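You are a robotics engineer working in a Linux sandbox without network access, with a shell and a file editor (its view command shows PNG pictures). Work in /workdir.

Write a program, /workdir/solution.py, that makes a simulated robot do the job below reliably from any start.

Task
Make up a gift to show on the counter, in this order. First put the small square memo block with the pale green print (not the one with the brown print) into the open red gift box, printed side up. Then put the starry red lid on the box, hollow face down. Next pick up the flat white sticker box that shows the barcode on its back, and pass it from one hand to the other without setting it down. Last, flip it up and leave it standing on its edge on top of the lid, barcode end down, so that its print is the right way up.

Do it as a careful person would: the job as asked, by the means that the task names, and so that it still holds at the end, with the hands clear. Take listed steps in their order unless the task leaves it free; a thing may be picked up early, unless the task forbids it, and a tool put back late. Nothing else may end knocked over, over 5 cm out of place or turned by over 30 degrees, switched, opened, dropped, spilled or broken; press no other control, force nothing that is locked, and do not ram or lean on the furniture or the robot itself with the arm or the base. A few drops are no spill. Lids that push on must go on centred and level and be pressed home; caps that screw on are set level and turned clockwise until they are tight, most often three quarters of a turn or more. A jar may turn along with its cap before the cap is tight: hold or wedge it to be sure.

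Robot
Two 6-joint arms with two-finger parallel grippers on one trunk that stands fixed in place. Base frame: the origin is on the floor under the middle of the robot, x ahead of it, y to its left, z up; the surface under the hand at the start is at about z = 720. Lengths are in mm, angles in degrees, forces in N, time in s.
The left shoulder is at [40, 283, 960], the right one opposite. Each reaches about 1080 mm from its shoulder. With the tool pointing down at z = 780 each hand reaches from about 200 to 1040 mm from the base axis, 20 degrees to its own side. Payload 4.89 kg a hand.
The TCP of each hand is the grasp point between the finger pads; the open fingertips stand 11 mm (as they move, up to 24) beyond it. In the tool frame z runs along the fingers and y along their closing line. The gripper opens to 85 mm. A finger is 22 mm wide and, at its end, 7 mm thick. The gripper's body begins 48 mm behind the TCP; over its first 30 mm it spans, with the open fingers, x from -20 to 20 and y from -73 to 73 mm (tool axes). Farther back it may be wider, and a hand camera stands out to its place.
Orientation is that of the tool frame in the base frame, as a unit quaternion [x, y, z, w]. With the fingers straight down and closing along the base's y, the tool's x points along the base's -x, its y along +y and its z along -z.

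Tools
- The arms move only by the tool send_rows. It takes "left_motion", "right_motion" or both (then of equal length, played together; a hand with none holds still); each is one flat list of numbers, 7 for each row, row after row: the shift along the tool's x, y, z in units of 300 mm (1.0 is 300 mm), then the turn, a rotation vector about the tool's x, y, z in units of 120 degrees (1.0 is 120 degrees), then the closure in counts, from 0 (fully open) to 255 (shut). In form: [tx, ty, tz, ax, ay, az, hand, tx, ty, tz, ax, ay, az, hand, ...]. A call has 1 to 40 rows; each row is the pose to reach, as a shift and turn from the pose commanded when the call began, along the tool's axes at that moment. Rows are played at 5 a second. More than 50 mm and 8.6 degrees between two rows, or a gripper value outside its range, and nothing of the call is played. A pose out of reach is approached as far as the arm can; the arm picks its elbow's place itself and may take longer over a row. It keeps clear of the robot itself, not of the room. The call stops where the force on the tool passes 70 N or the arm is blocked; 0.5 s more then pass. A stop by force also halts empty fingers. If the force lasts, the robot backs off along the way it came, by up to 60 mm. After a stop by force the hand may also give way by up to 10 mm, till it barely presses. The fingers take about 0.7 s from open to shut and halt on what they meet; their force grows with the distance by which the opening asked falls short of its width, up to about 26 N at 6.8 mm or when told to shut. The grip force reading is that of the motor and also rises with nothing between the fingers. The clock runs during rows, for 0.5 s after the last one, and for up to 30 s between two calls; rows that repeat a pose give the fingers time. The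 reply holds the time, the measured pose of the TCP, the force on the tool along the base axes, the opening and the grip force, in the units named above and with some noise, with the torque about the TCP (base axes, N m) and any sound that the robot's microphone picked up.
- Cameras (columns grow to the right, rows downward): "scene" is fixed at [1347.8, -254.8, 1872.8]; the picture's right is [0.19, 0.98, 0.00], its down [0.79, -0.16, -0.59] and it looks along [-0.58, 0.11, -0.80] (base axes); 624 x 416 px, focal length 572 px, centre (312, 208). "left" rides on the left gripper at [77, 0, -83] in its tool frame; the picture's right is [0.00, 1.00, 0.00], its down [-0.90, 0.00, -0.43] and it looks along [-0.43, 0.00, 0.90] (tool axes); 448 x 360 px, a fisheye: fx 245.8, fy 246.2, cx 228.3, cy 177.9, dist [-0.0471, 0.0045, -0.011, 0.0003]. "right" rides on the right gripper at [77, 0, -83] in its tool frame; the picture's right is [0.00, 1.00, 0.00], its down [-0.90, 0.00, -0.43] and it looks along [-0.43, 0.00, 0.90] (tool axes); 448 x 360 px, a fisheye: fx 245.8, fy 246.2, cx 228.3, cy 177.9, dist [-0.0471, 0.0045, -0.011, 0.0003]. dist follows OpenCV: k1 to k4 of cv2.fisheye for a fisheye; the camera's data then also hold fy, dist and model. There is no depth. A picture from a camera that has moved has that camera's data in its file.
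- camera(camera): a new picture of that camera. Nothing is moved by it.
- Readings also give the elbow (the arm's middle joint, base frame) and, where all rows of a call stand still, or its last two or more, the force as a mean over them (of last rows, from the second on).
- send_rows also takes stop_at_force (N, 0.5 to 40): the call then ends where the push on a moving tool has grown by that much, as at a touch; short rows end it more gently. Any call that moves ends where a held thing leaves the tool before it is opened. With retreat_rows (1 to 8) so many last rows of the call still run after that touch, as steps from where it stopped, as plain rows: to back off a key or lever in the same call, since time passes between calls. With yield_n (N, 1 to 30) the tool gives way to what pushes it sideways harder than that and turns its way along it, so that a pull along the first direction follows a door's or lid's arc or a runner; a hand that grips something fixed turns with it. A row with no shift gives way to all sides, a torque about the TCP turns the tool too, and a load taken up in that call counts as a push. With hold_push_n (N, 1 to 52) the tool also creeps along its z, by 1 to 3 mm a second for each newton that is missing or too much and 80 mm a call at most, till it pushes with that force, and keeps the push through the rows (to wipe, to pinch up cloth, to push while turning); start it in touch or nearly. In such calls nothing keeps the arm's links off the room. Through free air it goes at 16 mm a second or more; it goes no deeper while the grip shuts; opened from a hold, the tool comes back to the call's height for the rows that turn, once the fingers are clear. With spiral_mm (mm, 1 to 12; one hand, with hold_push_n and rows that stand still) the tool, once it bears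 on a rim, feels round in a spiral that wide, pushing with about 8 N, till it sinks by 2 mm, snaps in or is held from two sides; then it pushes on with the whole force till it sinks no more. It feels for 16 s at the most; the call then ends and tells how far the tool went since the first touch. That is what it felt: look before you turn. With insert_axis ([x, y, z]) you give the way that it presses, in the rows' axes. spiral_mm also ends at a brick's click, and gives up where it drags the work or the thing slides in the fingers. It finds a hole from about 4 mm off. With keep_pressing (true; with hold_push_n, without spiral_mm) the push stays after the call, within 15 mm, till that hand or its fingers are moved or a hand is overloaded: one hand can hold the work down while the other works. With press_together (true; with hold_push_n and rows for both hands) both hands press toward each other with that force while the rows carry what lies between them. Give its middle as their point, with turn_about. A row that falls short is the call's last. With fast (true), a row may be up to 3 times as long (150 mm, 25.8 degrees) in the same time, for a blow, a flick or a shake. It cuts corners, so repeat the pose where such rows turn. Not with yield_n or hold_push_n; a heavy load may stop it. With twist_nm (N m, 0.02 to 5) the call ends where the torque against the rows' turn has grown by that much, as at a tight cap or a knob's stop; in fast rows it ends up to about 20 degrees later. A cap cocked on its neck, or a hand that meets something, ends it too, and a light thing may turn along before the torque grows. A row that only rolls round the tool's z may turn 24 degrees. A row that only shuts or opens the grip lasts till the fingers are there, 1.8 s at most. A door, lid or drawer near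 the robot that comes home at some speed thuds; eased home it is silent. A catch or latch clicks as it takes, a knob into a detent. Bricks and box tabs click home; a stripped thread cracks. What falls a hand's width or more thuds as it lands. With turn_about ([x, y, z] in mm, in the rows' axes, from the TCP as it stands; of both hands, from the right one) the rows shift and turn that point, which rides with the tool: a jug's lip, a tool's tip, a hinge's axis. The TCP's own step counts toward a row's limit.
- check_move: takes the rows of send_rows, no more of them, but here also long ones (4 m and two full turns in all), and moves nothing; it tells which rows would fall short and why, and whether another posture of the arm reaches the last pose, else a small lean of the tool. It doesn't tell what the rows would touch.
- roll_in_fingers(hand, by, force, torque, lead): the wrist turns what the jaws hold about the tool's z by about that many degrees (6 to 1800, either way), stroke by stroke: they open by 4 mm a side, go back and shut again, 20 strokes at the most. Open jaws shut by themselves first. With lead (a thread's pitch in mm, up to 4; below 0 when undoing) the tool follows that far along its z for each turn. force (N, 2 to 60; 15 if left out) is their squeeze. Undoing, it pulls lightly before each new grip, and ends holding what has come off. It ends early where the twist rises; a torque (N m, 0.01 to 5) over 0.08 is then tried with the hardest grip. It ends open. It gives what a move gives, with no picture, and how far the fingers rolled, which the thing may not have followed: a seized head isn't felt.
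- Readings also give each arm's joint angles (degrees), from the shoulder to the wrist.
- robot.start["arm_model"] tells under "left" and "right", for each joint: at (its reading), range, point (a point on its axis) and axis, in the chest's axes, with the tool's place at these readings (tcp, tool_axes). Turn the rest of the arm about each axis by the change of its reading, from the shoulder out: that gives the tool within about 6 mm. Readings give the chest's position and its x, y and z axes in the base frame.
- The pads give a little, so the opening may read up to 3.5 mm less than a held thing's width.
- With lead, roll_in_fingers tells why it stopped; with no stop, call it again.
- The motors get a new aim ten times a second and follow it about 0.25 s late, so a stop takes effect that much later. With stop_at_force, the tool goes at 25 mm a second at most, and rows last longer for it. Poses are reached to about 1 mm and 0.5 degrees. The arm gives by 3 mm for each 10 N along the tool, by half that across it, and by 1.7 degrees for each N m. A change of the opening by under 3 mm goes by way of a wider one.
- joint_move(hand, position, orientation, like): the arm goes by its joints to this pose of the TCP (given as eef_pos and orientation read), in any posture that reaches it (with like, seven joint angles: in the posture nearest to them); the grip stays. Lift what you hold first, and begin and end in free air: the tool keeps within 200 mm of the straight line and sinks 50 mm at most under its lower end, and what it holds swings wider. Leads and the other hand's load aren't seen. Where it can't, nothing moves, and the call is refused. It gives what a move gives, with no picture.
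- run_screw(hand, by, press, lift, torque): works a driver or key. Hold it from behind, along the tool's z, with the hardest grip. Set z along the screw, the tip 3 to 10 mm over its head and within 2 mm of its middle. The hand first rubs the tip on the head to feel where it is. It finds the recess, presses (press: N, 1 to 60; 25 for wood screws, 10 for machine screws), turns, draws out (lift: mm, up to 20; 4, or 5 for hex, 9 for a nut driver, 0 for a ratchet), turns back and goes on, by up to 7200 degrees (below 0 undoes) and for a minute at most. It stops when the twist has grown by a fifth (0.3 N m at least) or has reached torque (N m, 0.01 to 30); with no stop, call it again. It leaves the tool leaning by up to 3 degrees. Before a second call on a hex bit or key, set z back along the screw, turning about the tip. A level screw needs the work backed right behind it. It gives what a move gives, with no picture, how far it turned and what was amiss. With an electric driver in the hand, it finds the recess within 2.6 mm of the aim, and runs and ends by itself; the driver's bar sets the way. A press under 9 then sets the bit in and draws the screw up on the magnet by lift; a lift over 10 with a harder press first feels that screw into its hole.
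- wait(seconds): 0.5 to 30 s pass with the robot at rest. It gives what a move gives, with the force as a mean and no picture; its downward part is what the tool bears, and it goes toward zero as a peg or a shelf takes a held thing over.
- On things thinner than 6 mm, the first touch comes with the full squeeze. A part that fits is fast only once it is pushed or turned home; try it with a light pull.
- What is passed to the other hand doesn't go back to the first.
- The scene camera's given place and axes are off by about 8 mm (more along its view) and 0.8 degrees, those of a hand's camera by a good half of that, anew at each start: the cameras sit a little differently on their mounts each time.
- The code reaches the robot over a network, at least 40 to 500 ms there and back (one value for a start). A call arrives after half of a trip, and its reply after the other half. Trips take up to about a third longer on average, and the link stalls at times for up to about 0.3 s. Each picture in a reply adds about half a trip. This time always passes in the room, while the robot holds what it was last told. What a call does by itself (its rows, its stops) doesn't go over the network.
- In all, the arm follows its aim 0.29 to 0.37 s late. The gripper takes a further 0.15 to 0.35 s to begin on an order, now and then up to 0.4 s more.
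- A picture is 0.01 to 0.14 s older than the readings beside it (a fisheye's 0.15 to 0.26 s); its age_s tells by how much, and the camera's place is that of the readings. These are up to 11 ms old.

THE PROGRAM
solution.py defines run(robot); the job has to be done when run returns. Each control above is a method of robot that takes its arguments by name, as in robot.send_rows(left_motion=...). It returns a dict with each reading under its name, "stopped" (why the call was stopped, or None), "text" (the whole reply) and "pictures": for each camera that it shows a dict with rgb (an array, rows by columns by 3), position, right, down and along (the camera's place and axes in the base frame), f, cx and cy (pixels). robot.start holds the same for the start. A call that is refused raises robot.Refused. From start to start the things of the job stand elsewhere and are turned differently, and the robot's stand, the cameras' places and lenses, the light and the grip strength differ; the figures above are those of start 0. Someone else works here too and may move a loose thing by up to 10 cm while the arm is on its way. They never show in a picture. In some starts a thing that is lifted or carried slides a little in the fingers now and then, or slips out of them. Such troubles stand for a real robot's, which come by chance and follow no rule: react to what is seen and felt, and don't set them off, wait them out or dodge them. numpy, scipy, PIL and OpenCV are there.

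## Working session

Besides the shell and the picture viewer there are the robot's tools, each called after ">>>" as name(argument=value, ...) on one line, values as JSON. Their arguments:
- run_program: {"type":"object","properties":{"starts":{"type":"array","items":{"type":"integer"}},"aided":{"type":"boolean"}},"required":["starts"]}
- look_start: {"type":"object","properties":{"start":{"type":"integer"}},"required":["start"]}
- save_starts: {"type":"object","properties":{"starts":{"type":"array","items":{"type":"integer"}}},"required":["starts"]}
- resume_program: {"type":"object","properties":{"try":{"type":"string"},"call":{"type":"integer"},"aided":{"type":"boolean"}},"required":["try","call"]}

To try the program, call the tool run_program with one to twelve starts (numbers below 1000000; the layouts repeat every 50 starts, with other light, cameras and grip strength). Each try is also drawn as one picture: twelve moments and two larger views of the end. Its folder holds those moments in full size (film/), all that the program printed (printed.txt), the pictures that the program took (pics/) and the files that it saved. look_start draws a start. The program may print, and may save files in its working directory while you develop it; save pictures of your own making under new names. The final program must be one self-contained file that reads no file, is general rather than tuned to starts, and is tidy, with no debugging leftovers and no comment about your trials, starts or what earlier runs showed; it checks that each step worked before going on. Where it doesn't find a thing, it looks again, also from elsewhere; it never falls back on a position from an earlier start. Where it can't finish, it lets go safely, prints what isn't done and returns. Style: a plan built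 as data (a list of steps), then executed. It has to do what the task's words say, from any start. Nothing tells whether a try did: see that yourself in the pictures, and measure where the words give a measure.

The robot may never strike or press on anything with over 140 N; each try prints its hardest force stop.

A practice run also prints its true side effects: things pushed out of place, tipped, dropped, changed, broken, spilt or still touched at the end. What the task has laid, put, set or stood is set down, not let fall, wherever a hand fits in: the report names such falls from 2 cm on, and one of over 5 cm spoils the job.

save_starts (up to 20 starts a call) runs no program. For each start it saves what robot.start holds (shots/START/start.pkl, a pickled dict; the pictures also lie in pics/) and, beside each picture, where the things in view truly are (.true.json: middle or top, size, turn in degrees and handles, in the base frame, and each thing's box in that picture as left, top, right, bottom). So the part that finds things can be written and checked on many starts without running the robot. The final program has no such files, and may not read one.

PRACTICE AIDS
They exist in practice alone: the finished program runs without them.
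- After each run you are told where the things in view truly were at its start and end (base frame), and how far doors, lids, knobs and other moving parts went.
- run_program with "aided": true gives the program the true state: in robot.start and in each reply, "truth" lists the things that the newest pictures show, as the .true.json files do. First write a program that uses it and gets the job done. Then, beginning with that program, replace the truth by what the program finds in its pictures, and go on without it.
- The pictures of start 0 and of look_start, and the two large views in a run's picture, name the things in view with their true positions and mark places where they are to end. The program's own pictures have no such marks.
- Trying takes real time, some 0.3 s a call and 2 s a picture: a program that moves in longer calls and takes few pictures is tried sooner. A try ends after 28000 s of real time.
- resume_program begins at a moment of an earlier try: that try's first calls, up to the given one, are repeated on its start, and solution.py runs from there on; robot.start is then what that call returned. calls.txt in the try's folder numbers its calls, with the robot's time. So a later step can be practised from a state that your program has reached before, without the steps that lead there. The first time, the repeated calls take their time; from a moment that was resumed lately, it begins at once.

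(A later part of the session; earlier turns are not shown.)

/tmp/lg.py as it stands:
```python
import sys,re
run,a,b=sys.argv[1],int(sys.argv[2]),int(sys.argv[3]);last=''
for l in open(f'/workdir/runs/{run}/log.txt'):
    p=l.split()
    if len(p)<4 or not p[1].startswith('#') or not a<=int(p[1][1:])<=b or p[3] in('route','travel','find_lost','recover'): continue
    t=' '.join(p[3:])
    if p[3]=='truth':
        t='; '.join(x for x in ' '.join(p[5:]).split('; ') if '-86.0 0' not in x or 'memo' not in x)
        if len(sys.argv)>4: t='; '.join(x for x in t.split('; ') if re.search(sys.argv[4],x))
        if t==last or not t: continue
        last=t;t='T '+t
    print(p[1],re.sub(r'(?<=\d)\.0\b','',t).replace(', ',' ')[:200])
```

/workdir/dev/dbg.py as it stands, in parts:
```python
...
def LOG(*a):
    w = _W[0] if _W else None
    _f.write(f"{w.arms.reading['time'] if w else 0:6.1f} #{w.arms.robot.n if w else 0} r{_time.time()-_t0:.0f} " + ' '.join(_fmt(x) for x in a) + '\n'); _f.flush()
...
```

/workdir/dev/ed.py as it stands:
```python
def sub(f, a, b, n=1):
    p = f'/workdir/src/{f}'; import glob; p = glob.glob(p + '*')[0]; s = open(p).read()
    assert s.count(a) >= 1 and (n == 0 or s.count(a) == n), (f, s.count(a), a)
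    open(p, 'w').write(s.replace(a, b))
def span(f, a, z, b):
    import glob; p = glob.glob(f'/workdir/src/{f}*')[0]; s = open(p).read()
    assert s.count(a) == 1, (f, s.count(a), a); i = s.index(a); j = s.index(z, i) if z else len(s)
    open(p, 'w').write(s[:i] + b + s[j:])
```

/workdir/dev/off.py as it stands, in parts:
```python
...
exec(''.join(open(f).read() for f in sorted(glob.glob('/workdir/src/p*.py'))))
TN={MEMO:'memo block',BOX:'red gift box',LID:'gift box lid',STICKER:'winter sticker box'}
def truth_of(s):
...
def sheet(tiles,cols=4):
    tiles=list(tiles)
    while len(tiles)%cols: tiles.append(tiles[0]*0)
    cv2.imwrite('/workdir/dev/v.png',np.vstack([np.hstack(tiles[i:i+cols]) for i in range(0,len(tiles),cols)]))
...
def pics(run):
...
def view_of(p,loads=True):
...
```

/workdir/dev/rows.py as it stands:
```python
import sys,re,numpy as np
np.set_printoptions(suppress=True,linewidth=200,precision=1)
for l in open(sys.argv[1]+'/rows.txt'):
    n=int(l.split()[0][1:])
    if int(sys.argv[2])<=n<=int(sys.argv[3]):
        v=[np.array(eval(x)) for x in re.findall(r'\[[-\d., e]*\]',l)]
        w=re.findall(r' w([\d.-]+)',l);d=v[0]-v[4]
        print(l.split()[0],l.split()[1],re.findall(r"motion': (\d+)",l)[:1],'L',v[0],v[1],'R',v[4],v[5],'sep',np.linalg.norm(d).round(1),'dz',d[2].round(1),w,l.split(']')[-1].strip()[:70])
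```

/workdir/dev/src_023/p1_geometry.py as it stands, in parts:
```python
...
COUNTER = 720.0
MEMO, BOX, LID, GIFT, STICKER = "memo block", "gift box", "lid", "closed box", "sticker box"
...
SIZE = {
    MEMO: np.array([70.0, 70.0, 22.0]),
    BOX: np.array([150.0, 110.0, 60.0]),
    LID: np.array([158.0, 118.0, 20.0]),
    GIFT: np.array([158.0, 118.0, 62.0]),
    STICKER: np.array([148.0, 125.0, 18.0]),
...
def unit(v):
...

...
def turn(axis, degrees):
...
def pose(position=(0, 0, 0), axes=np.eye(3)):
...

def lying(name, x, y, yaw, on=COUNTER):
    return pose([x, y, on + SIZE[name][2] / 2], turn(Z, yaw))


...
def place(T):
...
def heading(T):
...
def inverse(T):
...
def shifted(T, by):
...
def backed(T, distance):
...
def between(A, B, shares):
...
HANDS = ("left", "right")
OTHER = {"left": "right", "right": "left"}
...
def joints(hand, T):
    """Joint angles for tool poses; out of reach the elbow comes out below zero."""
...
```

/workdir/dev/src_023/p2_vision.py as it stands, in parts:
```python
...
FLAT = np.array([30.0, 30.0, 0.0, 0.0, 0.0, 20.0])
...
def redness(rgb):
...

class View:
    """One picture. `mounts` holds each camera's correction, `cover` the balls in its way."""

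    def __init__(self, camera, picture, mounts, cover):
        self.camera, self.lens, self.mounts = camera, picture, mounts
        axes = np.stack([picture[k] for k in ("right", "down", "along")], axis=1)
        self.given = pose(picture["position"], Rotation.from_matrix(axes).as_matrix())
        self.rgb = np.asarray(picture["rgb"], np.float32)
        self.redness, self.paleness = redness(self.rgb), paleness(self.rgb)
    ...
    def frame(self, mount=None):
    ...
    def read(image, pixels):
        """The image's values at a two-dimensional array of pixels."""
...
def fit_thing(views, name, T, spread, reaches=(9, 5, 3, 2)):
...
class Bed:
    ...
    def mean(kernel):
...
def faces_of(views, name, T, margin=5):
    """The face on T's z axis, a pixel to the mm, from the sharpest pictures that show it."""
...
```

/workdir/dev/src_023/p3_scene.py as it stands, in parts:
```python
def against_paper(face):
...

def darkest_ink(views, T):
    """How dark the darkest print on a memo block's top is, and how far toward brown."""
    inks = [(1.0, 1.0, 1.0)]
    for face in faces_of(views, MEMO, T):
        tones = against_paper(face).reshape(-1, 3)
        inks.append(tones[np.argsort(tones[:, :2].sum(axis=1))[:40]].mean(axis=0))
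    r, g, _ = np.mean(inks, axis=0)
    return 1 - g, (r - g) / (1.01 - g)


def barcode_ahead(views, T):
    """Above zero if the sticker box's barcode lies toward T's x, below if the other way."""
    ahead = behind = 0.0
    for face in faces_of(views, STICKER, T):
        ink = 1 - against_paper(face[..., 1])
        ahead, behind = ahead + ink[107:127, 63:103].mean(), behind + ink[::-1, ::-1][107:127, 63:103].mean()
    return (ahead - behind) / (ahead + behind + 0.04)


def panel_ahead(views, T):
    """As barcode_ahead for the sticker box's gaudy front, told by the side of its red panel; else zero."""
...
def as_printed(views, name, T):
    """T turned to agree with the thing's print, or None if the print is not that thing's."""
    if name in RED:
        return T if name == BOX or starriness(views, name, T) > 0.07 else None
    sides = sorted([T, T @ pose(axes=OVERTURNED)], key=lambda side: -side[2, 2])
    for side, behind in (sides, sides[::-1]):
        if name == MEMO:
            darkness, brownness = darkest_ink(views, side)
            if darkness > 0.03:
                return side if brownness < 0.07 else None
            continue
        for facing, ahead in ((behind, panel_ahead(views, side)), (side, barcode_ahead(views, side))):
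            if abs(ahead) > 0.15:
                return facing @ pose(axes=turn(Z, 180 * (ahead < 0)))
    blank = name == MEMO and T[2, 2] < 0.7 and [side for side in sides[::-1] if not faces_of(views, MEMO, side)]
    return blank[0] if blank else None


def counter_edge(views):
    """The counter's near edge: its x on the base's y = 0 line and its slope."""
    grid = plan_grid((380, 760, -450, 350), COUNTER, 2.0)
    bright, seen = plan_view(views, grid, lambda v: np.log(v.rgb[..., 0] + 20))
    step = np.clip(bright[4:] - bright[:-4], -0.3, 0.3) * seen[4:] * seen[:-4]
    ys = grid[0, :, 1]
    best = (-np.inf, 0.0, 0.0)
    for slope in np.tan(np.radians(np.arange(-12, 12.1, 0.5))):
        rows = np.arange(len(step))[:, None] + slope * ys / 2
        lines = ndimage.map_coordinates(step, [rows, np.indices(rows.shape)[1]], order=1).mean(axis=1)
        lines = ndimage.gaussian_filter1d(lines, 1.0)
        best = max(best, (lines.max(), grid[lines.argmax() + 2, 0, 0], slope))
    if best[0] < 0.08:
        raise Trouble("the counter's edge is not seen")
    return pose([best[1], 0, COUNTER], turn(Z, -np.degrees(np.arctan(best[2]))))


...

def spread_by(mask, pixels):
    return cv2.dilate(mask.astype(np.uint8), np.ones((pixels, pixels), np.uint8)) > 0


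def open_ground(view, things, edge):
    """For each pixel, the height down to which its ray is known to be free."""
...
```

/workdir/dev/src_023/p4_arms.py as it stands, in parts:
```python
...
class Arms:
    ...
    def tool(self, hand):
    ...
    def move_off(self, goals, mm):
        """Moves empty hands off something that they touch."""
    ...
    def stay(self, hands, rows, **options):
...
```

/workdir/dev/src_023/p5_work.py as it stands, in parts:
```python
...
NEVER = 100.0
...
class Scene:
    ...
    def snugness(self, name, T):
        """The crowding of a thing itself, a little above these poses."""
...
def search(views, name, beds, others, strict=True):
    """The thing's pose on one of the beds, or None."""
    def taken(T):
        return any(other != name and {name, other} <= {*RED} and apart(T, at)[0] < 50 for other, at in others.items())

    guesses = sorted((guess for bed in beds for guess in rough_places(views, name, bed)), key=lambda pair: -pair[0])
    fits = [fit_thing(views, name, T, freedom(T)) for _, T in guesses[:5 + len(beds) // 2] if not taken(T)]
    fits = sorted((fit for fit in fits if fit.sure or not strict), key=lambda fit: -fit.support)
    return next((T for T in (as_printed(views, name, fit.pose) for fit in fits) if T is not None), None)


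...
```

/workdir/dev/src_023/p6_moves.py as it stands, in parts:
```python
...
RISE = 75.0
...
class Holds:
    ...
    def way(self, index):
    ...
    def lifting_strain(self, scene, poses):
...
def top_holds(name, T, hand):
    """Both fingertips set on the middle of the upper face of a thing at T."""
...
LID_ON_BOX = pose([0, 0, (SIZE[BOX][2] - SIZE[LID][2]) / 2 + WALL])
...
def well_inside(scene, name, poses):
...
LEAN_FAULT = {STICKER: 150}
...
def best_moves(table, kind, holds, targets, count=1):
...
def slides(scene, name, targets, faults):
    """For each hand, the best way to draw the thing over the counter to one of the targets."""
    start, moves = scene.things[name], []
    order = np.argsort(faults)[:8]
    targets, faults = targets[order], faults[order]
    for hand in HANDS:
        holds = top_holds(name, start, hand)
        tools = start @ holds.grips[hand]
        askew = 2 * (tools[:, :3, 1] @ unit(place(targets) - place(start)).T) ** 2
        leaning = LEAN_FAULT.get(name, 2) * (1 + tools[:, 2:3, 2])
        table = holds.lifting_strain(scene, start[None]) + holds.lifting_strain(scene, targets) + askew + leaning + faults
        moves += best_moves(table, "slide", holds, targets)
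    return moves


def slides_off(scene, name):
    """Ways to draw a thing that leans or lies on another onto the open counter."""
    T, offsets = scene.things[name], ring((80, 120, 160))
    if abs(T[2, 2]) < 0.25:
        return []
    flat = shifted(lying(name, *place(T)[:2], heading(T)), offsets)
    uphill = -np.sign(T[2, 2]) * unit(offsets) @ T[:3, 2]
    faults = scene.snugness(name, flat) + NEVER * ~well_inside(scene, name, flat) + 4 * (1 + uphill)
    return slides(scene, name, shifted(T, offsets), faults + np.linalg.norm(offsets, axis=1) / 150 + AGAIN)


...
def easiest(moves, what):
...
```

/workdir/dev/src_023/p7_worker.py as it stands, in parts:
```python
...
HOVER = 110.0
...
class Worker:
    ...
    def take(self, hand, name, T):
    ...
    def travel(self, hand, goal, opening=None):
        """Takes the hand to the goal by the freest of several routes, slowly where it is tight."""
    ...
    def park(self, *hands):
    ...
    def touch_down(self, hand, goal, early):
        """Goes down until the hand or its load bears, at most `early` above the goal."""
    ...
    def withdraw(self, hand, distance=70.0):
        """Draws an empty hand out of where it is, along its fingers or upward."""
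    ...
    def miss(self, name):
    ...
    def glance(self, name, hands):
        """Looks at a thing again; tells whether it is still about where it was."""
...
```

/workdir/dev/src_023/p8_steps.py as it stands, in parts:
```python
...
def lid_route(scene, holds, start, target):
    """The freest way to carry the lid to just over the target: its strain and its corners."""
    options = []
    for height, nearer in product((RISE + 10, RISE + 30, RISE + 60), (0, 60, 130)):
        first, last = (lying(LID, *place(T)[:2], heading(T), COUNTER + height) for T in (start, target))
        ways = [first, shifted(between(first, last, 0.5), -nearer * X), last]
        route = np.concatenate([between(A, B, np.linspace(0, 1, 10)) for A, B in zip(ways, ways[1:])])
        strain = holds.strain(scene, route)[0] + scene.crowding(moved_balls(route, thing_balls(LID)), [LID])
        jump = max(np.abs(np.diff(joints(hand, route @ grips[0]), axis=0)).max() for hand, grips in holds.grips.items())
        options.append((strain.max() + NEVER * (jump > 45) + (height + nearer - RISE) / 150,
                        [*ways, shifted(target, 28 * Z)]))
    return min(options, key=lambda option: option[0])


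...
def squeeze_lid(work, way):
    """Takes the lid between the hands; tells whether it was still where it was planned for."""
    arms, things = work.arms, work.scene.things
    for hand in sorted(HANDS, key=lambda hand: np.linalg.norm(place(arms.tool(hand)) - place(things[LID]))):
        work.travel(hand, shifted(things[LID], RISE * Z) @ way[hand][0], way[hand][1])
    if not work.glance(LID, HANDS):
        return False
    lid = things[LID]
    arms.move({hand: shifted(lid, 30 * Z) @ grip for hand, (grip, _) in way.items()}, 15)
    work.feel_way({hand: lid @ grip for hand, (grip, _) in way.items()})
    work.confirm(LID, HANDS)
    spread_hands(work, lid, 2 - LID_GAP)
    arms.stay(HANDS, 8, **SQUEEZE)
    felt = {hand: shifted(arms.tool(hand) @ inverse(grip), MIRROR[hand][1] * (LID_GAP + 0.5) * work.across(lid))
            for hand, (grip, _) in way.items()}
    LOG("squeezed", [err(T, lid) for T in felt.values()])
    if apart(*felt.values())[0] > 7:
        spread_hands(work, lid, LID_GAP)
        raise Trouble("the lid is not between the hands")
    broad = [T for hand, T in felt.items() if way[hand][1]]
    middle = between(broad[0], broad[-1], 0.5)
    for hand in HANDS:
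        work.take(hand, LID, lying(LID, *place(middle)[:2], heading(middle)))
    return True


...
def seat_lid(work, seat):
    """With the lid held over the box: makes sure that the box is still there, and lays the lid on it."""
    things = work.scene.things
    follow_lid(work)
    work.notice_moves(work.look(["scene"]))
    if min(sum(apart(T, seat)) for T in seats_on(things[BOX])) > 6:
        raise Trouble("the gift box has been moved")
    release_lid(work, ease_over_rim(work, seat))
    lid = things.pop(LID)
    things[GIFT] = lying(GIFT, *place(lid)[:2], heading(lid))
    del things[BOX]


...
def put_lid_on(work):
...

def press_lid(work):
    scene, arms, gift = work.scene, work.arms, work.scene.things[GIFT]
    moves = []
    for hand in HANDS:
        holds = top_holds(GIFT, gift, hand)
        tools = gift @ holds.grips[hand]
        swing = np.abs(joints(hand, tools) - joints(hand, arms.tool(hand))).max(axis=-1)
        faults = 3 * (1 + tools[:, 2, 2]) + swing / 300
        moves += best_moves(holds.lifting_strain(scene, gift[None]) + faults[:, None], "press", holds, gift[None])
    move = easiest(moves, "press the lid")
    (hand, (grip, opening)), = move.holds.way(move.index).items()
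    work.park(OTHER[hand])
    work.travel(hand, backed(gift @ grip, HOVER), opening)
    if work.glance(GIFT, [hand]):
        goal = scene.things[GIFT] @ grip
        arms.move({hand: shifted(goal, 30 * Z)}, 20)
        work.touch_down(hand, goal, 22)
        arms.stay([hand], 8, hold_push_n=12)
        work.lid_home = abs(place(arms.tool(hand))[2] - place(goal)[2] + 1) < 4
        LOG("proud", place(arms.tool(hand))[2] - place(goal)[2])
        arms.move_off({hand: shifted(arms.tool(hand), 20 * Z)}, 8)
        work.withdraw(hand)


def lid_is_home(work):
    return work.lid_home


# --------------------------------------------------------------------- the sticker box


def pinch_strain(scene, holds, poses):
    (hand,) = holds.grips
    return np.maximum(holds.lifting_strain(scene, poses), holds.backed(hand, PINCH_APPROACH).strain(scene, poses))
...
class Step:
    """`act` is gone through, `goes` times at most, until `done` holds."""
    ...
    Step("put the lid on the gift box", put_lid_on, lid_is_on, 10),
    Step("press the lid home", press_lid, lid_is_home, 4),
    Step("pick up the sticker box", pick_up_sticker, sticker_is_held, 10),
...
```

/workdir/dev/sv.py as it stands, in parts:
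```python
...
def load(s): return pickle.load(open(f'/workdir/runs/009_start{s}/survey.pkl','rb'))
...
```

```bash
cd /workdir; export OMP_NUM_THREADS=1 OPENBLAS_NUM_THREADS=1; python dev/rows.py runs/024_start103 43 60 | cut -c1-150;  awk '{n=substr($2,2)+0} n>=400 && n<=418' runs/024_start106/log.txt | grep -v truth | cut -c1-330;  python dev/rows.py runs/024_start106 412 418 | cut -c1-150; python /tmp/lg.py 024_start101 233 420 'sticker' | cut -c1-230
```

```text
#43 94.9 ['1'] L [997.2 193.3 744.3] [-1.  -0.3  0.5] R [ 418.1 -469.7 1081.6] [ 0.1  0.2 -0.1] sep 942.7 dz -337.3 ['70.0', '85.2'] 
#44 96.2 ['2'] L [997.2 193.4 744.3] [-0.5  0.1 -0.3] R [ 418.1 -469.7 1081.6] [-1.  -0.4  0.3] sep 942.8 dz -337.3 ['70.0', '85.2'] 
#45 98.7 ['8'] L [997.6 193.7 819.3] [ 0.3 -0.3 -0.9] R [ 418.1 -469.7 1081.5] [-0.6 -0.2  0.2] sep 919.1 dz -262.2 ['70.0', '85.2'] 
#46 100.6 ['5'] L [997.3 194.2 909. ] [ 0.3  0.1 -1. ] R [ 418.2 -469.6 1081.5] [0.2 0.7 0.3] sep 897.6 dz -172.5 ['70.0', '85.2'] 
#47 103.8 ['12'] L [996.8 194.3 909.3] [ 0.3  0.4 -0.8] R [ 418.1 -469.7 1081.6] [-0.5  0.  -0.2] sep 897.5 dz -172.3 ['70.0', '85.2'] 
#48 105.5 ['1'] L [996.9 194.3 909.5] [0.2 0.  0.1] R [ 418.1 -469.7 1081.6] [ 0.3 -0.5 -0.4] sep 897.5 dz -172.1 ['85.3', '85.2'] 
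#49 106.6 ['1'] L [996.9 194.3 909.4] [-0.3 -0.8 -0.2] R [ 418.1 -469.7 1081.5] [ 0.7 -1.   0.4] sep 897.5 dz -172.1 ['85.3', '85.2'] 
#50 109.1 ['8'] L [952.6 247.8 911.4] [-0.7  0.1  0.7] R [ 418.2 -469.6 1081.5] [ 0.1 -0.7  0.6] sep 910.6 dz -170.1 ['85.3', '85.2'] 
#51 114.1 ['1'] L [952.6 247.7 911.4] [0.1 0.2 0.1] R [ 418.1 -469.7 1081.5] [-0.1  0.2  1.1] sep 910.7 dz -170.1 ['85.3', '85.2'] 
#52 116.8 ['8'] L [907.6 301.2 914.9] [ 0.4 -0.2 -0.1] R [ 418.2 -469.6 1081.6] [-0.1 -0.4 -0.1] sep 928.1 dz -166.7 ['85.3', '85.2'] 
#53 119.9 ['1'] L [907.7 301.1 914.8] [-0.2 -0.3 -1.2] R [ 418.1 -469.7 1081.5] [0.2 0.8 0.2] sep 928.2 dz -166.7 ['85.3', '85.2'] 
#54 122.4 ['8'] L [863.3 355.4 916.4] [0.2 0.2 0.9] R [ 418.2 -469.7 1081.5] [ 0.1 -0.3  0.4] sep 951.9 dz -165.1 ['85.3', '85.2'] 
#55 125.7 ['1'] L [863.4 355.2 916.3] [ 0.7 -0.1  0.9] R [ 418.1 -469.7 1081.5] [ 0.9  0.2 -0.3] sep 951.9 dz -165.2 ['85.3', '85.2'] 
#56 128.2 ['8'] L [862.8 354.5 987.2] [ 0.  -0.1 -0.4] R [ 418.1 -469.7 1081.5] [ 0.  -1.2 -0.3] sep 941.3 dz -94.3 ['85.3', '85.2'] 
#58 141.5 ['40'] L [ 883.8  448.3 1190.8] [ 0.1 -0.3 -0.6] R [ 418.2 -469.7 1081.5] [-0.1 -0.1  0. ] sep 1035.1 dz 109.3 ['85.3', '85.2'] 
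#59 163.9 ['22'] L [ 421.1  470.9 1206.1] [-0.1  0.6 -0.3] R [ 418.1 -469.7 1081.5] [ 0.2 -0.2 -0.1] sep 948.8 dz 124.6 ['85.3', '85.2'] 
#60 170.0 ['17'] L [ 419.2  470.  1080.4] [ 0.7 -0.7 -0.8] R [ 418.1 -469.7 1081.6] [-0.3  1.1 -0.5] sep 939.7 dz -1.2 ['85.3', '85.2'] 
 783.2 #400 r1282 route left 0.00 41 0.00
 794.7 #401 r1288 travel  left [[420.0, 470.0, 1080.0] h180.0 z[0.0, 0.0, -1.0]] 85.00 -> None
 794.7 #402 r1291 route right 0.04 69 0.55
 805.8 #404 r1302 travel  right [[428.3, 225.4, 729.0] h-41.0 z[0.66, 0.75, 0.0]] 44.00 -> None
 805.8 #405 r1303 route left 0.00 19 0.00
 809.3 #406 r1306 travel  left [[568.2, 285.7, 963.8] h140.0 z[-0.13, 0.11, -0.98]] 85.00 -> None
 810.6 #409 r1311 locate  sticker box [left] -> True [[527.9, 319.7, 729.0] h4.0 z[0.0, 0.0, 1.0]]
 810.6 #409 r1312 locate  closed box [left,scene] -> False [[635.4, 110.3, 763.7] h-85.6 z[0.01, -0.05, 1.0]]
 810.6 #409 r1312 glance  sticker box [left] -> True
 810.6 #410 r1315 route left 0.00 19 0.00
 816.0 #411 r1318 travel  left [[420.0, 470.0, 1080.0] h180.0 z[0.0, 0.0, -1.0]] 85.00 -> None
 821.0 #413 r1323 feel_way  {right:[[472.0, 273.7, 729.0] h-41.0 z[0.66, 0.75, 0.0]]} -> None
 824.4 #415 r1329 grasp  right sticker box [[527.9, 319.7, 729.0] h4.0 z[0.0, 0.0, 1.0]] -> None
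 826.9 #416 r1333 ===== pass the sticker box to the other hand {closed box:[[635.4, 110.3, 763.7] h-85.6 z[0.01, -0.05, 1.0]]}
 826.9 #416 r1333 find_lost  -> None
 826.9 #416 r1342 easiest pass the sticker box -> Move(1.20,pass,sticker box,{'right': ('[[-59.2, -42.6, -0.2] h-44.5 z[0.7, 0.71, -0.0]]', 44.0), 'left': ('[[-59.0, 21.0, 0.0] h-128.0 z[0.79, -0.62, 0.0]]', 44.0)},[[747.6, 52.1, 930.0] h-14.5 z[0.0, 0.0, 1.0]])
 826.9 #416 r1342 !! INJECT [stickerearly,0.60]
 840.5 #418 r1366 SOUND : thud
#412 817.5 ['3'] L [ 421.8  470.4 1082.2] [ 0.6  0.6 -0.4] R [436.3 232.1 730.2] [-0.2  0.5 -0.8] sep 425.3 dz 352.0 ['85.3', '44.7'] 
#413 821.0 ['13'] L [ 421.8  470.4 1082.2] [ 0.2 -0.8 -0.1] R [470.8 273.4 728.5] [0.6 0.5 0.3] sep 407.8 dz 353.7 ['85.3', '44.7'] 
#414 823.1 ['1'] L [ 421.8  470.4 1082.2] [ 0.6 -0.8 -0.8] R [471.8 273.1 728.7] [ 0.6 -0.3 -0.2] sep 407.9 dz 353.5 ['85.3', '17.5'] 
#415 824.4 ['2'] L [ 421.8  470.4 1082.2] [-0.3 -0.3 -1.6] R [471.8 273.1 728.8] [ 1.  -0.7 -0.1] sep 407.8 dz 353.4 ['85.3', '17.5'] 
#416 826.9 ['8'] L [ 421.8  470.4 1082.2] [0.4 0.6 0.5] R [471.6 272.6 778.6] [ 0.4  0.6 -1.5] sep 365.8 dz 303.6 ['85.3', '17.5'] 
#417 840.5 ['14'] L [ 421.9  470.4 1082.2] [ 1.1 -0.2  0.1] R [547.1 180.9 949.2] [-0.7  0.  -0.3] sep 342.3 dz 133.0 ['85.3', '17.5'] 
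#418 842.8 ['1'] L [ 421.8  470.4 1082.2] [0.2 0.1 0. ] R [547.1 181.1 949. ] [-0.4 -0.2  0.7] sep 342.3 dz 133.2 ['85.3', '60.6'] 
#233 !! INJECT [stickerdrop,0.70]
#243 T sticker box [778 -60 760] -11 115
#253 locate sticker box [left,right,scene] -> False [[861.6 67.4 729] h31.7 z[0 0 1]]
#253 locate sticker box [left,right,scene] -> False [[861.6 67.4 729] h31.7 z[0 0 1]]
#287 locate sticker box [left,right,scene,left,right,left] -> True [[777.3 -59.9 760.3] h78.8 z[-0.09 -0.42 0.9]]
#287 easiest take the sticker box -> Move(6.39,slide,sticker box,{'right': ('[[-0 0 30.9] h180 z[-0.5 0 -0.87]]' 60)},[[777.3 -139.9 760.3] h78.8 z[-0.09 -0.42 0.9]])
#292 locate sticker box [right] -> True [[777.5 -59.7 759.3] h79 z[-0.08 -0.42 0.9]]
#292 glance sticker box [right] -> True
#295 touch_down right [[775 -72.8 787.3] h-100.9 z[-0.02 -0.08 -1]] 8 -> None
#297 confirm sticker box [right] -> None
#303 locate sticker box [right] -> False [[777.3 -139.9 759.3] h79 z[-0.08 -0.42 0.9]]
#303 locate sticker box [right,scene] -> False [[777.3 -139.9 759.3] h79 z[-0.08 -0.42 0.9]]
#303 locate sticker box [right,scene] -> False [[777.3 -139.9 759.3] h79 z[-0.08 -0.42 0.9]]
#303 !! glance sticker box [right] -> the sticker box is not where it was
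#303 !! slide Move(6.39,slide,sticker box,{'right': ('[[-0 0 30.9] h180 z[-0.5 0 -0.87]]' 60)},[[777.3 -139.9 760.3] h78.8 z[-0.09 -0.42 0.9]]) -> the sticker box is not where it was
#321 locate sticker box [left,right,scene] -> True [[777.4 -60.2 760.4] h79.1 z[-0.09 -0.42 0.9]]
#321 locate sticker box [left,right,scene] -> True [[777.4 -60.2 760.4] h79.1 z[-0.09 -0.42 0.9]]
#321 easiest take the sticker box -> Move(6.34,slide,sticker box,{'right': ('[[-0 0 30.9] h-0 z[-0.5 0 -0.87]]' 60)},[[777.4 -140.2 760.4] h79.1 z[-0.09 -0.42 0.9]])
#326 locate sticker box [right] -> True [[777.9 -61.7 758.5] h79 z[-0.08 -0.42 0.9]]
#326 glance sticker box [right] -> True
#329 touch_down right [[775.5 -74.7 786.5] h79.1 z[-0.02 -0.08 -1]] 8 -> None
#331 T sticker box [778 -61 760] -11 115
#331 confirm sticker box [right] -> None
#337 locate sticker box [right] -> False [[777.4 -140.2 758.5] h79 z[-0.08 -0.42 0.9]]
#337 locate sticker box [right,scene] -> False [[777.4 -140.2 758.5] h79 z[-0.08 -0.42 0.9]]
#337 locate sticker box [right,scene] -> False [[777.4 -140.2 758.5] h79 z[-0.08 -0.42 0.9]]
#337 !! glance sticker box [right] -> the sticker box is not where it was
#337 !! slide Move(6.34,slide,sticker box,{'right': ('[[-0 0 30.9] h-0 z[-0.5 0 -0.87]]' 60)},[[777.4 -140.2 760.4] h79.1 z[-0.09 -0.42 0.9]]) -> the sticker box is not where it was
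#355 locate sticker box [left,right,scene] -> True [[777.5 -60.7 760] h79.1 z[-0.08 -0.42 0.9]]
#355 locate sticker box [left,right,scene] -> True [[777.5 -60.7 760] h79.1 z[-0.08 -0.42 0.9]]
#355 easiest take the sticker box -> Move(6.55,slide,sticker box,{'left': ('[[-0 0 30.9] h180 z[-0.5 0 -0.87]]' 60)},[[737.5 -129.9 760] h79.1 z[-0.08 -0.42 0.9]])
#360 locate sticker box [left] -> True [[777.5 -59.8 759.8] h79.2 z[-0.08 -0.42 0.91]]
#360 glance sticker box [left] -> True
#363 touch_down left [[775.1 -72.7 787.8] h-100.7 z[-0.02 -0.08 -1]] 8 -> None
#365 T sticker box [778 -61 759] -11 115
#365 confirm sticker box [left] -> None
#370 T sticker box [778 -61 760] -11 115
#371 locate sticker box [left] -> False [[737.5 -129.9 759.8] h79.2 z[-0.08 -0.42 0.91]]
#371 locate sticker box [left,scene] -> False [[737.5 -129.9 759.8] h79.2 z[-0.08 -0.42 0.91]]
#371 locate sticker box [left,scene] -> False [[737.5 -129.9 759.8] h79.2 z[-0.08 -0.42 0.91]]
#371 !! glance sticker box [left] -> the sticker box is not where it was
#371 !! slide Move(6.55,slide,sticker box,{'left': ('[[-0 0 30.9] h180 z[-0.5 0 -0.87]]' 60)},[[737.5 -129.9 760] h79.1 z[-0.08 -0.42 0.9]]) -> the sticker box is not where it was
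#389 locate sticker box [left,right,scene] -> True [[777.2 -61 760] h79.1 z[-0.08 -0.42 0.9]]
#389 locate sticker box [left,right,scene] -> True [[777.2 -61 760] h79.1 z[-0.08 -0.42 0.9]]
#389 easiest take the sticker box -> Move(6.60,slide,sticker box,{'left': ('[[-0 0 30.9] h-0 z[-0.5 0 -0.87]]' 60)},[[737.2 -130.3 760] h79.1 z[-0.08 -0.42 0.9]])
#394 locate sticker box [left] -> True [[777.7 -61.5 759.5] h79.3 z[-0.08 -0.42 0.9]]
#394 glance sticker box [left] -> True
#397 touch_down left [[775.1 -74.5 787.5] h79.2 z[-0.01 -0.08 -1]] 8 -> None
#399 T sticker box [778 -61 759] -11 115
#399 confirm sticker box [left] -> None
#404 T sticker box [778 -61 760] -11 115
#405 locate sticker box [left] -> False [[737.2 -130.3 759.5] h79.3 z[-0.08 -0.42 0.9]]
#405 locate sticker box [left,scene] -> True [[777.8 -61.8 759.2] h79.7 z[-0.09 -0.42 0.9]]
#405 locate sticker box [left,scene] -> True [[777.8 -61.8 759.3] h79.7 z[-0.09 -0.42 0.9]]
#405 glance sticker box [left] -> False
#405 slide Move(6.60,slide,sticker box,{'left': ('[[-0 0 30.9] h-0 z[-0.5 0 -0.87]]' 60)},[[737.2 -130.3 760] h79.1 z[-0.08 -0.42 0.9]]) -> None
#405 easiest take the sticker box -> Move(6.56,slide,sticker box,{'left': ('[[-0 0 30.9] h-0 z[-0.5 0 -0.87]]' 60)},[[737.8 -131.1 759.3] h79.7 z[-0.09 -0.42 0.9]])
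#410 locate sticker box [left] -> True [[777.7 -61.6 759.6] h79.1 z[-0.07 -0.42 0.91]]
#410 glance sticker box [left] -> True
#413 touch_down left [[775.4 -74.5 787.5] h79.3 z[-0.02 -0.08 -1]] 8 -> None
#415 T sticker box [778 -61 759] -11 115
#415 confirm sticker box [left] -> None
```

```bash
cd /workdir; export OMP_NUM_THREADS=1 OPENBLAS_NUM_THREADS=1; cat > /tmp/t8.py <<'E'
exec(open('/workdir/dev/off.py').read())
np.set_printoptions(suppress=True,precision=2,linewidth=200)
out=[]
for r in sorted(glob.glob('/workdir/runs/02[1234]_start*/pics.pkl')):
    run=r.split('/')[-2];P=pics(run);M=P[max(P)]['mounts'];cnt={}
    for k,p in P.items():
        for t in p['truth'] or []:
            if t['name']=='memo block' and t.get('tilt') in(0,180) and t['centre'][2]<737:
                kind='back' if t['tilt']==180 else 'brown' if t['yaw']==-86 and t['centre'][0]>1020 else 'green'
                key=(kind,t['centre'][2]>733,p['cam']=='scene')
                cnt[key]=cnt.get(key,0)+1
                if kind!='back' and cnt[key]%5!=1: continue
                p['mounts']=M;v=view_of(p);T=pose(t['centre'],turn(Z,t['yaw']))
                f=fit_thing([v],MEMO,T,FLAT*.2,(3,2))
                if not f.sure: continue
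                F=faces_of([v],MEMO,f.pose)
                if F: out.append((run,k,p['cam'],kind,key[1],np.linalg.norm(place(T)-place(v.frame()))/v.lens['f'],F[0]))
pickle.dump(out,open('/tmp/memofaces.pkl','wb'));print(len(out))
E
time python /tmp/t8.py; cat > /tmp/t9.py <<'E'
exec(open('/workdir/dev/off.py').read())
D=pickle.load(open('/tmp/memofaces.pkl','rb'));rows=[]
for kind,inb in (('green',0),('green',1),('brown',0),('back',1)):
    L=sorted([d for d in D if d[3]==kind and d[4]==inb],key=lambda d:d[5]);print(kind,inb,len(L))
    for off in (0,1):
        rows+=[cv2.resize(np.uint8(L[int(i)][6][...,::-1]),(120,120)) for i in np.linspace(off,len(L)-2+off,14)]
sheet(rows,14)
E
python /tmp/t9.py
```

```text
474
green 0 205
green 1 113
brown 0 102
back 1 54
real	0m36.860s
user	0m30.503s
sys	0m2.085s
```

View /workdir/dev/v.png

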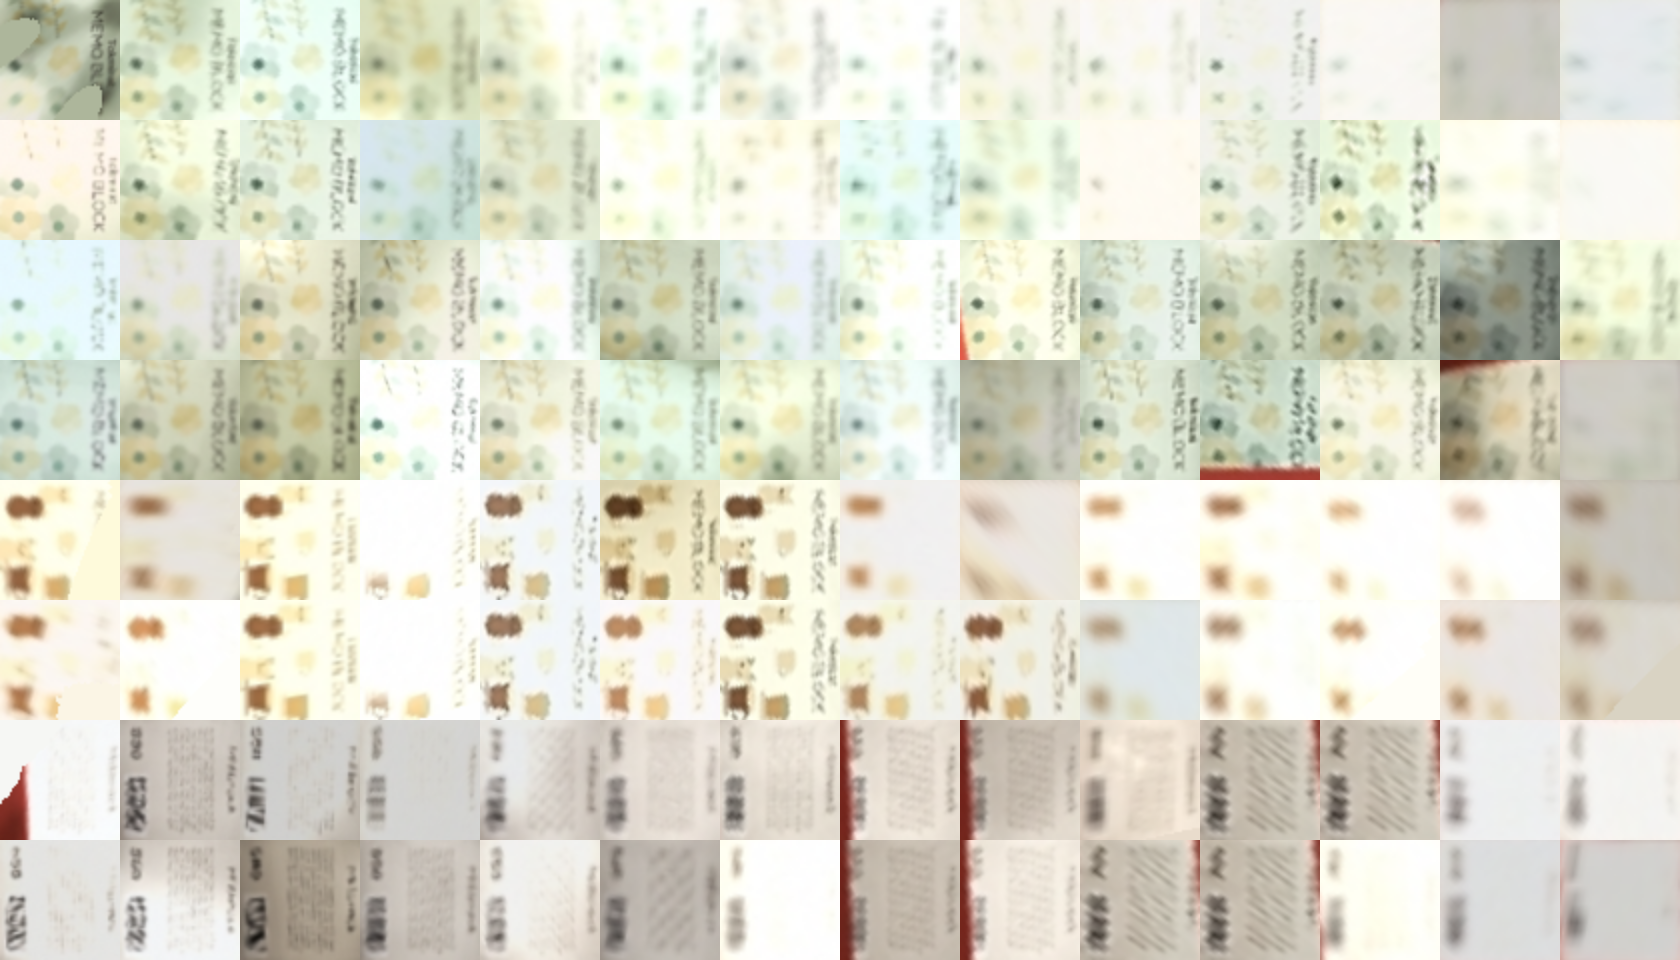

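```bash
cd /workdir; export OMP_NUM_THREADS=1 OPENBLAS_NUM_THREADS=1; cat > /tmp/t9.py <<'E'
exec(open('/workdir/dev/off.py').read())
np.set_printoptions(suppress=True,precision=3,linewidth=200)
D=pickle.load(open('/tmp/memofaces.pkl','rb'))
def feat(face):
    t=against_paper(cv2.GaussianBlur(face,(0,0),1.2))
    tt=against_paper(face).reshape(-1,3);r,g,b=tt[np.argsort(tt[:,:2].sum(1))[:40]].mean(0)
    y=(t[...,1]-t[...,2])
    return 1-g,(r-g)/(1.01-g),np.percentile(y,92),np.percentile(y,92)/(1.05-g),np.percentile(1-t[...,1],90)
for kind,inb in (('green',0),('green',1),('brown',0),('back',1)):
    for lo,hi in ((0,1.7),(1.7,9)):
        F=np.array([feat(d[6]) for d in D if d[3]==kind and d[4]==inb and lo<d[5]<hi])
        if len(F): print(kind,inb,lo,len(F));print(np.percentile(F,[0,3,10,50,90,97,100],axis=0).T)
E
python /tmp/t9.py
```

```text
green 0 0 28
[[ 0.113  0.126  0.235  0.312  0.469  0.511  0.518]
 [-0.361 -0.35  -0.314 -0.149 -0.079 -0.035 -0.006]
 [ 0.009  0.02   0.035  0.057  0.078  0.083  0.085]
 [ 0.05   0.088  0.098  0.14   0.183  0.247  0.256]
 [ 0.009  0.028  0.037  0.082  0.133  0.162  0.243]]
green 0 1.7 177
[[ 0.005  0.022  0.053  0.192  0.399  0.482  0.551]
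 [-0.664 -0.525 -0.353 -0.17  -0.07  -0.029  0.06 ]
 [ 0.002  0.007  0.013  0.038  0.063  0.068  0.078]
 [ 0.009  0.056  0.089  0.143  0.211  0.272  0.508]
 [ 0.002  0.003  0.006  0.051  0.12   0.139  0.185]]
green 1 0 75
[[ 0.141  0.173  0.22   0.348  0.442  0.518  0.604]
 [-0.529 -0.367 -0.252 -0.143 -0.063 -0.033  0.318]
 [ 0.012  0.038  0.048  0.064  0.082  0.087  0.094]
 [ 0.054  0.095  0.117  0.17   0.217  0.268  0.334]
 [ 0.008  0.025  0.048  0.106  0.141  0.154  0.185]]
green 1 1.7 38
[[ 0.086  0.248  0.289  0.422  0.616  0.793  0.856]
 [-0.185 -0.135 -0.123 -0.068  0.26   0.413  0.499]
 [ 0.017  0.024  0.039  0.058  0.077  0.081  0.082]
 [ 0.062  0.064  0.07   0.117  0.153  0.183  0.188]
 [ 0.035  0.09   0.094  0.134  0.193  0.266  0.368]]
brown 0 0 7
[[0.442 0.454 0.484 0.621 0.67  0.687 0.695]
 [0.181 0.183 0.188 0.266 0.375 0.399 0.409]
 [0.088 0.088 0.089 0.102 0.119 0.124 0.127]
 [0.127 0.127 0.127 0.169 0.214 0.222 0.225]
 [0.133 0.138 0.151 0.262 0.297 0.31  0.315]]
brown 0 1.7 95
[[0.164 0.194 0.26  0.447 0.697 0.717 0.757]
 [0.075 0.131 0.168 0.266 0.394 0.481 0.527]
 [0.031 0.039 0.048 0.079 0.119 0.126 0.136]
 [0.078 0.095 0.114 0.157 0.22  0.25  0.293]
 [0.029 0.04  0.054 0.132 0.317 0.327 0.331]]
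back 1 0 20
[[0.336 0.373 0.421 0.555 0.636 0.736 0.798]
 [0.001 0.004 0.011 0.021 0.052 0.23  0.446]
 [0.007 0.008 0.008 0.012 0.024 0.028 0.032]
 [0.012 0.012 0.014 0.021 0.044 0.058 0.067]
 [0.077 0.082 0.087 0.155 0.18  0.187 0.191]]
back 1 1.7 34
[[0.225 0.341 0.351 0.619 0.833 0.835 0.837]
 [0.015 0.019 0.02  0.077 0.362 0.401 0.401]
 [0.006 0.006 0.007 0.017 0.021 0.025 0.03 ]
 [0.011 0.012 0.016 0.023 0.029 0.052 0.058]
 [0.072 0.073 0.079 0.246 0.372 0.4   0.416]]
```

```bash
cd /workdir; export OMP_NUM_THREADS=1 OPENBLAS_NUM_THREADS=1; python - <<'E'
exec(open('/workdir/dev/ed.py').read())
span('p3','def darkest_ink(views, T):','def barcode_ahead','''def memo_ink(views, T):
    """How dark the darkest print on a memo block's face is, how far toward brown, and how yellow the rest."""
    inks = [(1.0, 1.0, 1.0, 0.0)]
    for face in faces_of(views, MEMO, T):
        face[spread_by(redness(face) > 0.25, 9)] = np.median(face, axis=(0, 1))
        tones = against_paper(face)
        yellow = np.percentile(cv2.GaussianBlur(tones[..., 1] - tones[..., 2], (0, 0), 1.2), 92)
        tones = tones.reshape(-1, 3)
        inks.append((*tones[np.argsort(tones[:, :2].sum(axis=1))[:40]].mean(axis=0), yellow))
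    r, g, _, yellow = np.mean(inks, axis=0)
    return 1 - g, (r - g) / (1.01 - g), yellow / (1.01 - g)


''')
span('p3','''        if name == MEMO:
            darkness, brownness''','def counter_edge','''        if name == MEMO:
            darkness, brownness, yellowness = memo_ink(views, side)
            if darkness > 0.12 and yellowness < 0.05:
                return behind
            if darkness > 0.03:
                return side if brownness < 0.07 else None
            continue
        for facing, ahead in ((behind, panel_ahead(views, side)), (side, barcode_ahead(views, side))):
            if abs(ahead) > 0.15:
                return facing @ pose(axes=turn(Z, 180 * (ahead < 0)))
    return None


''')
sub('p3','''def spread_by(mask, pixels):
    return cv2.dilate(mask.astype(np.uint8), np.ones((pixels, pixels), np.uint8)) > 0


''','')
sub('p2','''class View:''','''def spread_by(mask, pixels):
    return cv2.dilate(mask.astype(np.uint8), np.ones((pixels, pixels), np.uint8)) > 0


class View:''')
sub('p5','''    """The thing's pose on one of the beds, or None."""''','''    """The thing's pose on one of the beds, or None; a find that is right side up goes before others."""''')
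sub('p5','''    return next((T for T in (as_printed(views, name, fit.pose) for fit in fits) if T is not None), None)''',
'''    finds = [T for T in (as_printed(views, name, fit.pose) for fit in fits) if T is not None]
    return max(finds, key=lambda T: T[2, 2] > 0.9, default=None)''')
sub('p6','''        leaning = LEAN_FAULT.get(name, 2) * (1 + tools[:, 2:3, 2])''','''        leaning = LEAN_FAULT.get(name, 2) * (1 - np.abs(holds.grips[hand][:, 2:3, 2]))''')
sub('p6','''    """Ways to draw a thing that leans or lies on another onto the open counter."""''','''    """Ways to draw a thing that lies on another, or sideways one that leans, onto the open counter."""''')
sub('p6','''    uphill = -np.sign(T[2, 2]) * unit(offsets) @ T[:3, 2]
    faults = scene.snugness(name, flat) + NEVER * ~well_inside(scene, name, flat) + 4 * (1 + uphill)''',
'''    uphill = -np.sign(T[2, 2]) * unit(offsets) @ T[:3, 2]
    faults = scene.snugness(name, flat) / 10 + NEVER * ~well_inside(scene, name, flat) + 200 * uphill * (uphill + 0.15)''')
sub('p8','''    middle = between(broad[0], broad[-1], 0.5)
    for hand in HANDS:
        work.take(hand, LID, lying(LID, *place(middle)[:2], heading(middle)))''','''    off = inverse(lid) @ between(broad[0], broad[-1], 0.5)
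    for hand in HANDS:
        work.take(hand, LID, lid @ pose(place(off) * [1, 1, 0], turn(Z, heading(off))))''')
span('p8','def press_lid(work):','def lid_is_home','''def press_lid(work):
    """Presses on the lid's middle; a lid that stays proud is put on anew."""
    scene, arms, things = work.scene, work.arms, work.scene.things
    if GIFT not in things:
        return put_lid_on(work)
    gift, moves = on_counter(GIFT, things[GIFT]), []
    for hand in HANDS:
        holds = top_holds(GIFT, gift, hand)
        tools = gift @ holds.grips[hand]
        swing = np.abs(joints(hand, tools) - joints(hand, arms.tool(hand))).max(axis=-1)
        faults = 3 * (1 + tools[:, 2, 2]) + swing / 300
        moves += best_moves(holds.lifting_strain(scene, gift[None]) + faults[:, None], "press", holds, gift[None])
    move = easiest(moves, "press the lid")
    (hand, (grip, opening)), = move.holds.way(move.index).items()
    work.park(OTHER[hand])
    work.travel(hand, backed(gift @ grip, HOVER), opening)
    if not work.glance(GIFT, [hand]):
        return
    goal = on_counter(GIFT, things[GIFT]) @ grip
    arms.move({hand: shifted(goal, 30 * Z)}, 20)
    work.touch_down(hand, goal, 22)
    arms.stay([hand], 8, hold_push_n=12)
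    work.lid_home = place(arms.tool(hand))[2] < place(goal)[2] + 2
    LOG("proud", place(arms.tool(hand))[2] - place(goal)[2])
    arms.move_off({hand: shifted(arms.tool(hand), 20 * Z)}, 8)
    work.withdraw(hand)
    if not work.lid_home:
        things[BOX] = on_counter(BOX, things.pop(GIFT))
        things[LID] = shifted(things[BOX] @ LID_ON_BOX, 9 * Z)
        work.miss(LID)


''')
sub('p8','''Step("press the lid home", press_lid, lid_is_home, 4)''','''Step("press the lid home", press_lid, lid_is_home, 8)''')
sub('p1','''def lying(name, x, y, yaw, on=COUNTER):
    return pose([x, y, on + SIZE[name][2] / 2], turn(Z, yaw))
''','''def on_counter(name, T):
    """The thing lying upright on the counter, straight under T and headed like it."""
    return pose([*place(T)[:2], COUNTER + SIZE[name][2] / 2], turn(Z, heading(T)))
''')
E
grep -n "lying(" src/*.py
```

```text
src/p6_moves.py:242:    flat = shifted(lying(name, *place(T)[:2], heading(T)), offsets)
src/p6_moves.py:282:    targets = np.array([lying(BOX, *(place(box) + turn(Z, angle) @ X * 38)[:2], heading(box) + twist)
src/p7_worker.py:348:            self.scene.things[name] = lying(name, *place(T)[:2], heading(T))
src/p8_steps.py:91:        first, last = (lying(LID, *place(T)[:2], heading(T), COUNTER + height) for T in (start, target))
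src/p8_steps.py:227:    things[GIFT] = lying(GIFT, *place(lid)[:2], heading(lid))
```

```bash
cd /workdir; export OMP_NUM_THREADS=1 OPENBLAS_NUM_THREADS=1; python - <<'E'
exec(open('/workdir/dev/ed.py').read())
sub('p6','shifted(lying(name, *place(T)[:2], heading(T)), offsets)','shifted(on_counter(name, T), offsets)')
sub('p6','''np.array([lying(BOX, *(place(box) + turn(Z, angle) @ X * 38)[:2], heading(box) + twist)''','''np.array([shifted(box @ pose(axes=turn(Z, twist)), turn(Z, angle) @ X * 38)''')
sub('p7','lying(name, *place(T)[:2], heading(T))','on_counter(name, T)')
sub('p8','''    for height, nearer in product((RISE + 10, RISE + 30, RISE + 60), (0, 60, 130)):
        first, last = (lying(LID, *place(T)[:2], heading(T), COUNTER + height) for T in (start, target))''','''    for height, nearer in product((RISE + 10, RISE + 30, RISE + 60), (0, 60, 130)):
        first, last = (shifted(on_counter(LID, T), height * Z) for T in (start, target))''')
sub('p8','''    lid = things.pop(LID)
    things[GIFT] = lying(GIFT, *place(lid)[:2], heading(lid))
''','''    things[GIFT] = on_counter(GIFT, things.pop(LID))
''')
s=open('dev/off.py').read()
s=s.replace("TN={MEMO","def lying(name,x,y,yaw): return pose([x,y,COUNTER+SIZE[name][2]/2],turn(Z,yaw))\nTN={MEMO",1);open('dev/off.py','w').write(s)
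E
cat > /tmp/t10.py <<'E'
exec(open('/workdir/dev/off.py').read())
np.set_printoptions(suppress=True,precision=3,linewidth=200)
D=pickle.load(open('/tmp/memofaces.pkl','rb'))
import collections
for n in (1,3):
  C=collections.Counter()
  for i,d in enumerate(D):
    same=[e for e in D if e[0]==d[0] and e[3]==d[3] and e[4]==d[4]];j=[id(e) for e in same].index(id(d));F=[e[6].copy() for e in (same[j:]+same[:j])[:n]]
    globals()['faces_of']=lambda v,name,T:[f.copy() for f in F] if T[2,2]>0 else []
    T=as_printed([],MEMO,pose());C[d[3],d[4],d[5]<1.7,None if T is None else T[2,2]>0]+=1
    if n==1 and d[5]<1.7 and (None if T is None else T[2,2]>0)!={'green':True,'brown':None,'back':False}[d[3]]: print(d[:5],np.array(memo_ink([],pose())))
  print(n,sorted(C.items(),key=str))
E
python /tmp/t10.py | sed 's/np\.\(True\|False\)_/\1/g'
```

```text
('024_start104', 74, 'left', 'back', True) [0.218 0.034 0.051]
('024_start104', 331, 'right', 'back', True) [0.06  0.087 0.089]
('024_start109', 84, 'left', 'back', True) [0.212 0.066 0.076]
1 [(('back', True, False, None), 3), (('back', True, False, False), 30), (('back', True, False, True), 1), (('back', True, True, None), 1), (('back', True, True, False), 17), (('back', True, True, True), 2), (('brown', False, False, None), 95), (('brown', False, True, None), 7), (('green', False, False, None), 21), (('green', False, False, True), 156), (('green', False, True, True), 28), (('green', True, False, None), 1), (('green', True, False, True), 37), (('green', True, True, True), 75)]
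3 [(('back', True, False, False), 34), (('back', True, True, False), 20), (('brown', False, False, None), 95), (('brown', False, True, None), 7), (('green', False, False, True), 177), (('green', False, True, True), 28), (('green', True, False, True), 38), (('green', True, True, True), 75)]
```

```bash
cd /workdir; export OMP_NUM_THREADS=1 OPENBLAS_NUM_THREADS=1; cat > /tmp/t10.py <<'E'
exec(open('/workdir/dev/off.py').read())
np.set_printoptions(suppress=True,precision=3,linewidth=200)
D=pickle.load(open('/tmp/memofaces.pkl','rb'));R={}
for d in D:
    globals()['faces_of']=lambda v,name,T:[d[6].copy()]
    k,b,y=memo_ink([],pose())
    if k>.03: R.setdefault(d[3],[]).append((k,b,y,y-b,y+b))
for k,v in R.items(): print(k,len(v));print(np.percentile(v,[0,1,3,10,50,90,97,99,100],axis=0).T)
E
python /tmp/t10.py
```

```text
green 297
[[ 0.031  0.033  0.041  0.058  0.15   0.228  0.268  0.281  0.302]
 [-0.599 -0.517 -0.391 -0.304 -0.136 -0.058 -0.022  0.009  0.224]
 [ 0.011  0.06   0.096  0.118  0.175  0.244  0.3    0.357  0.503]
 [-0.063  0.113  0.15   0.201  0.317  0.477  0.636  0.73   0.818]
 [-0.536 -0.379 -0.242 -0.124  0.046  0.126  0.168  0.196  0.385]]
brown 102
[[ 0.082  0.086  0.098  0.14   0.229  0.347  0.358  0.361  0.378]
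 [ 0.074  0.077  0.133  0.166  0.262  0.385  0.461  0.486  0.511]
 [ 0.08   0.081  0.113  0.124  0.175  0.254  0.282  0.305  0.335]
 [-0.252 -0.221 -0.202 -0.173 -0.078 -0.01   0.003  0.047  0.093]
 [ 0.155  0.159  0.27   0.292  0.466  0.61   0.75   0.767  0.846]]
back 54
[[ 0.06   0.088  0.123  0.142  0.219  0.304  0.309  0.329  0.345]
 [ 0.001  0.004  0.01   0.015  0.031  0.055  0.087  0.17   0.263]
 [ 0.015  0.015  0.016  0.017  0.027  0.05   0.075  0.082  0.089]
 [-0.188 -0.103 -0.026 -0.02  -0.001  0.016  0.018  0.021  0.024]
 [ 0.019  0.025  0.032  0.039  0.054  0.095  0.162  0.252  0.338]]
```

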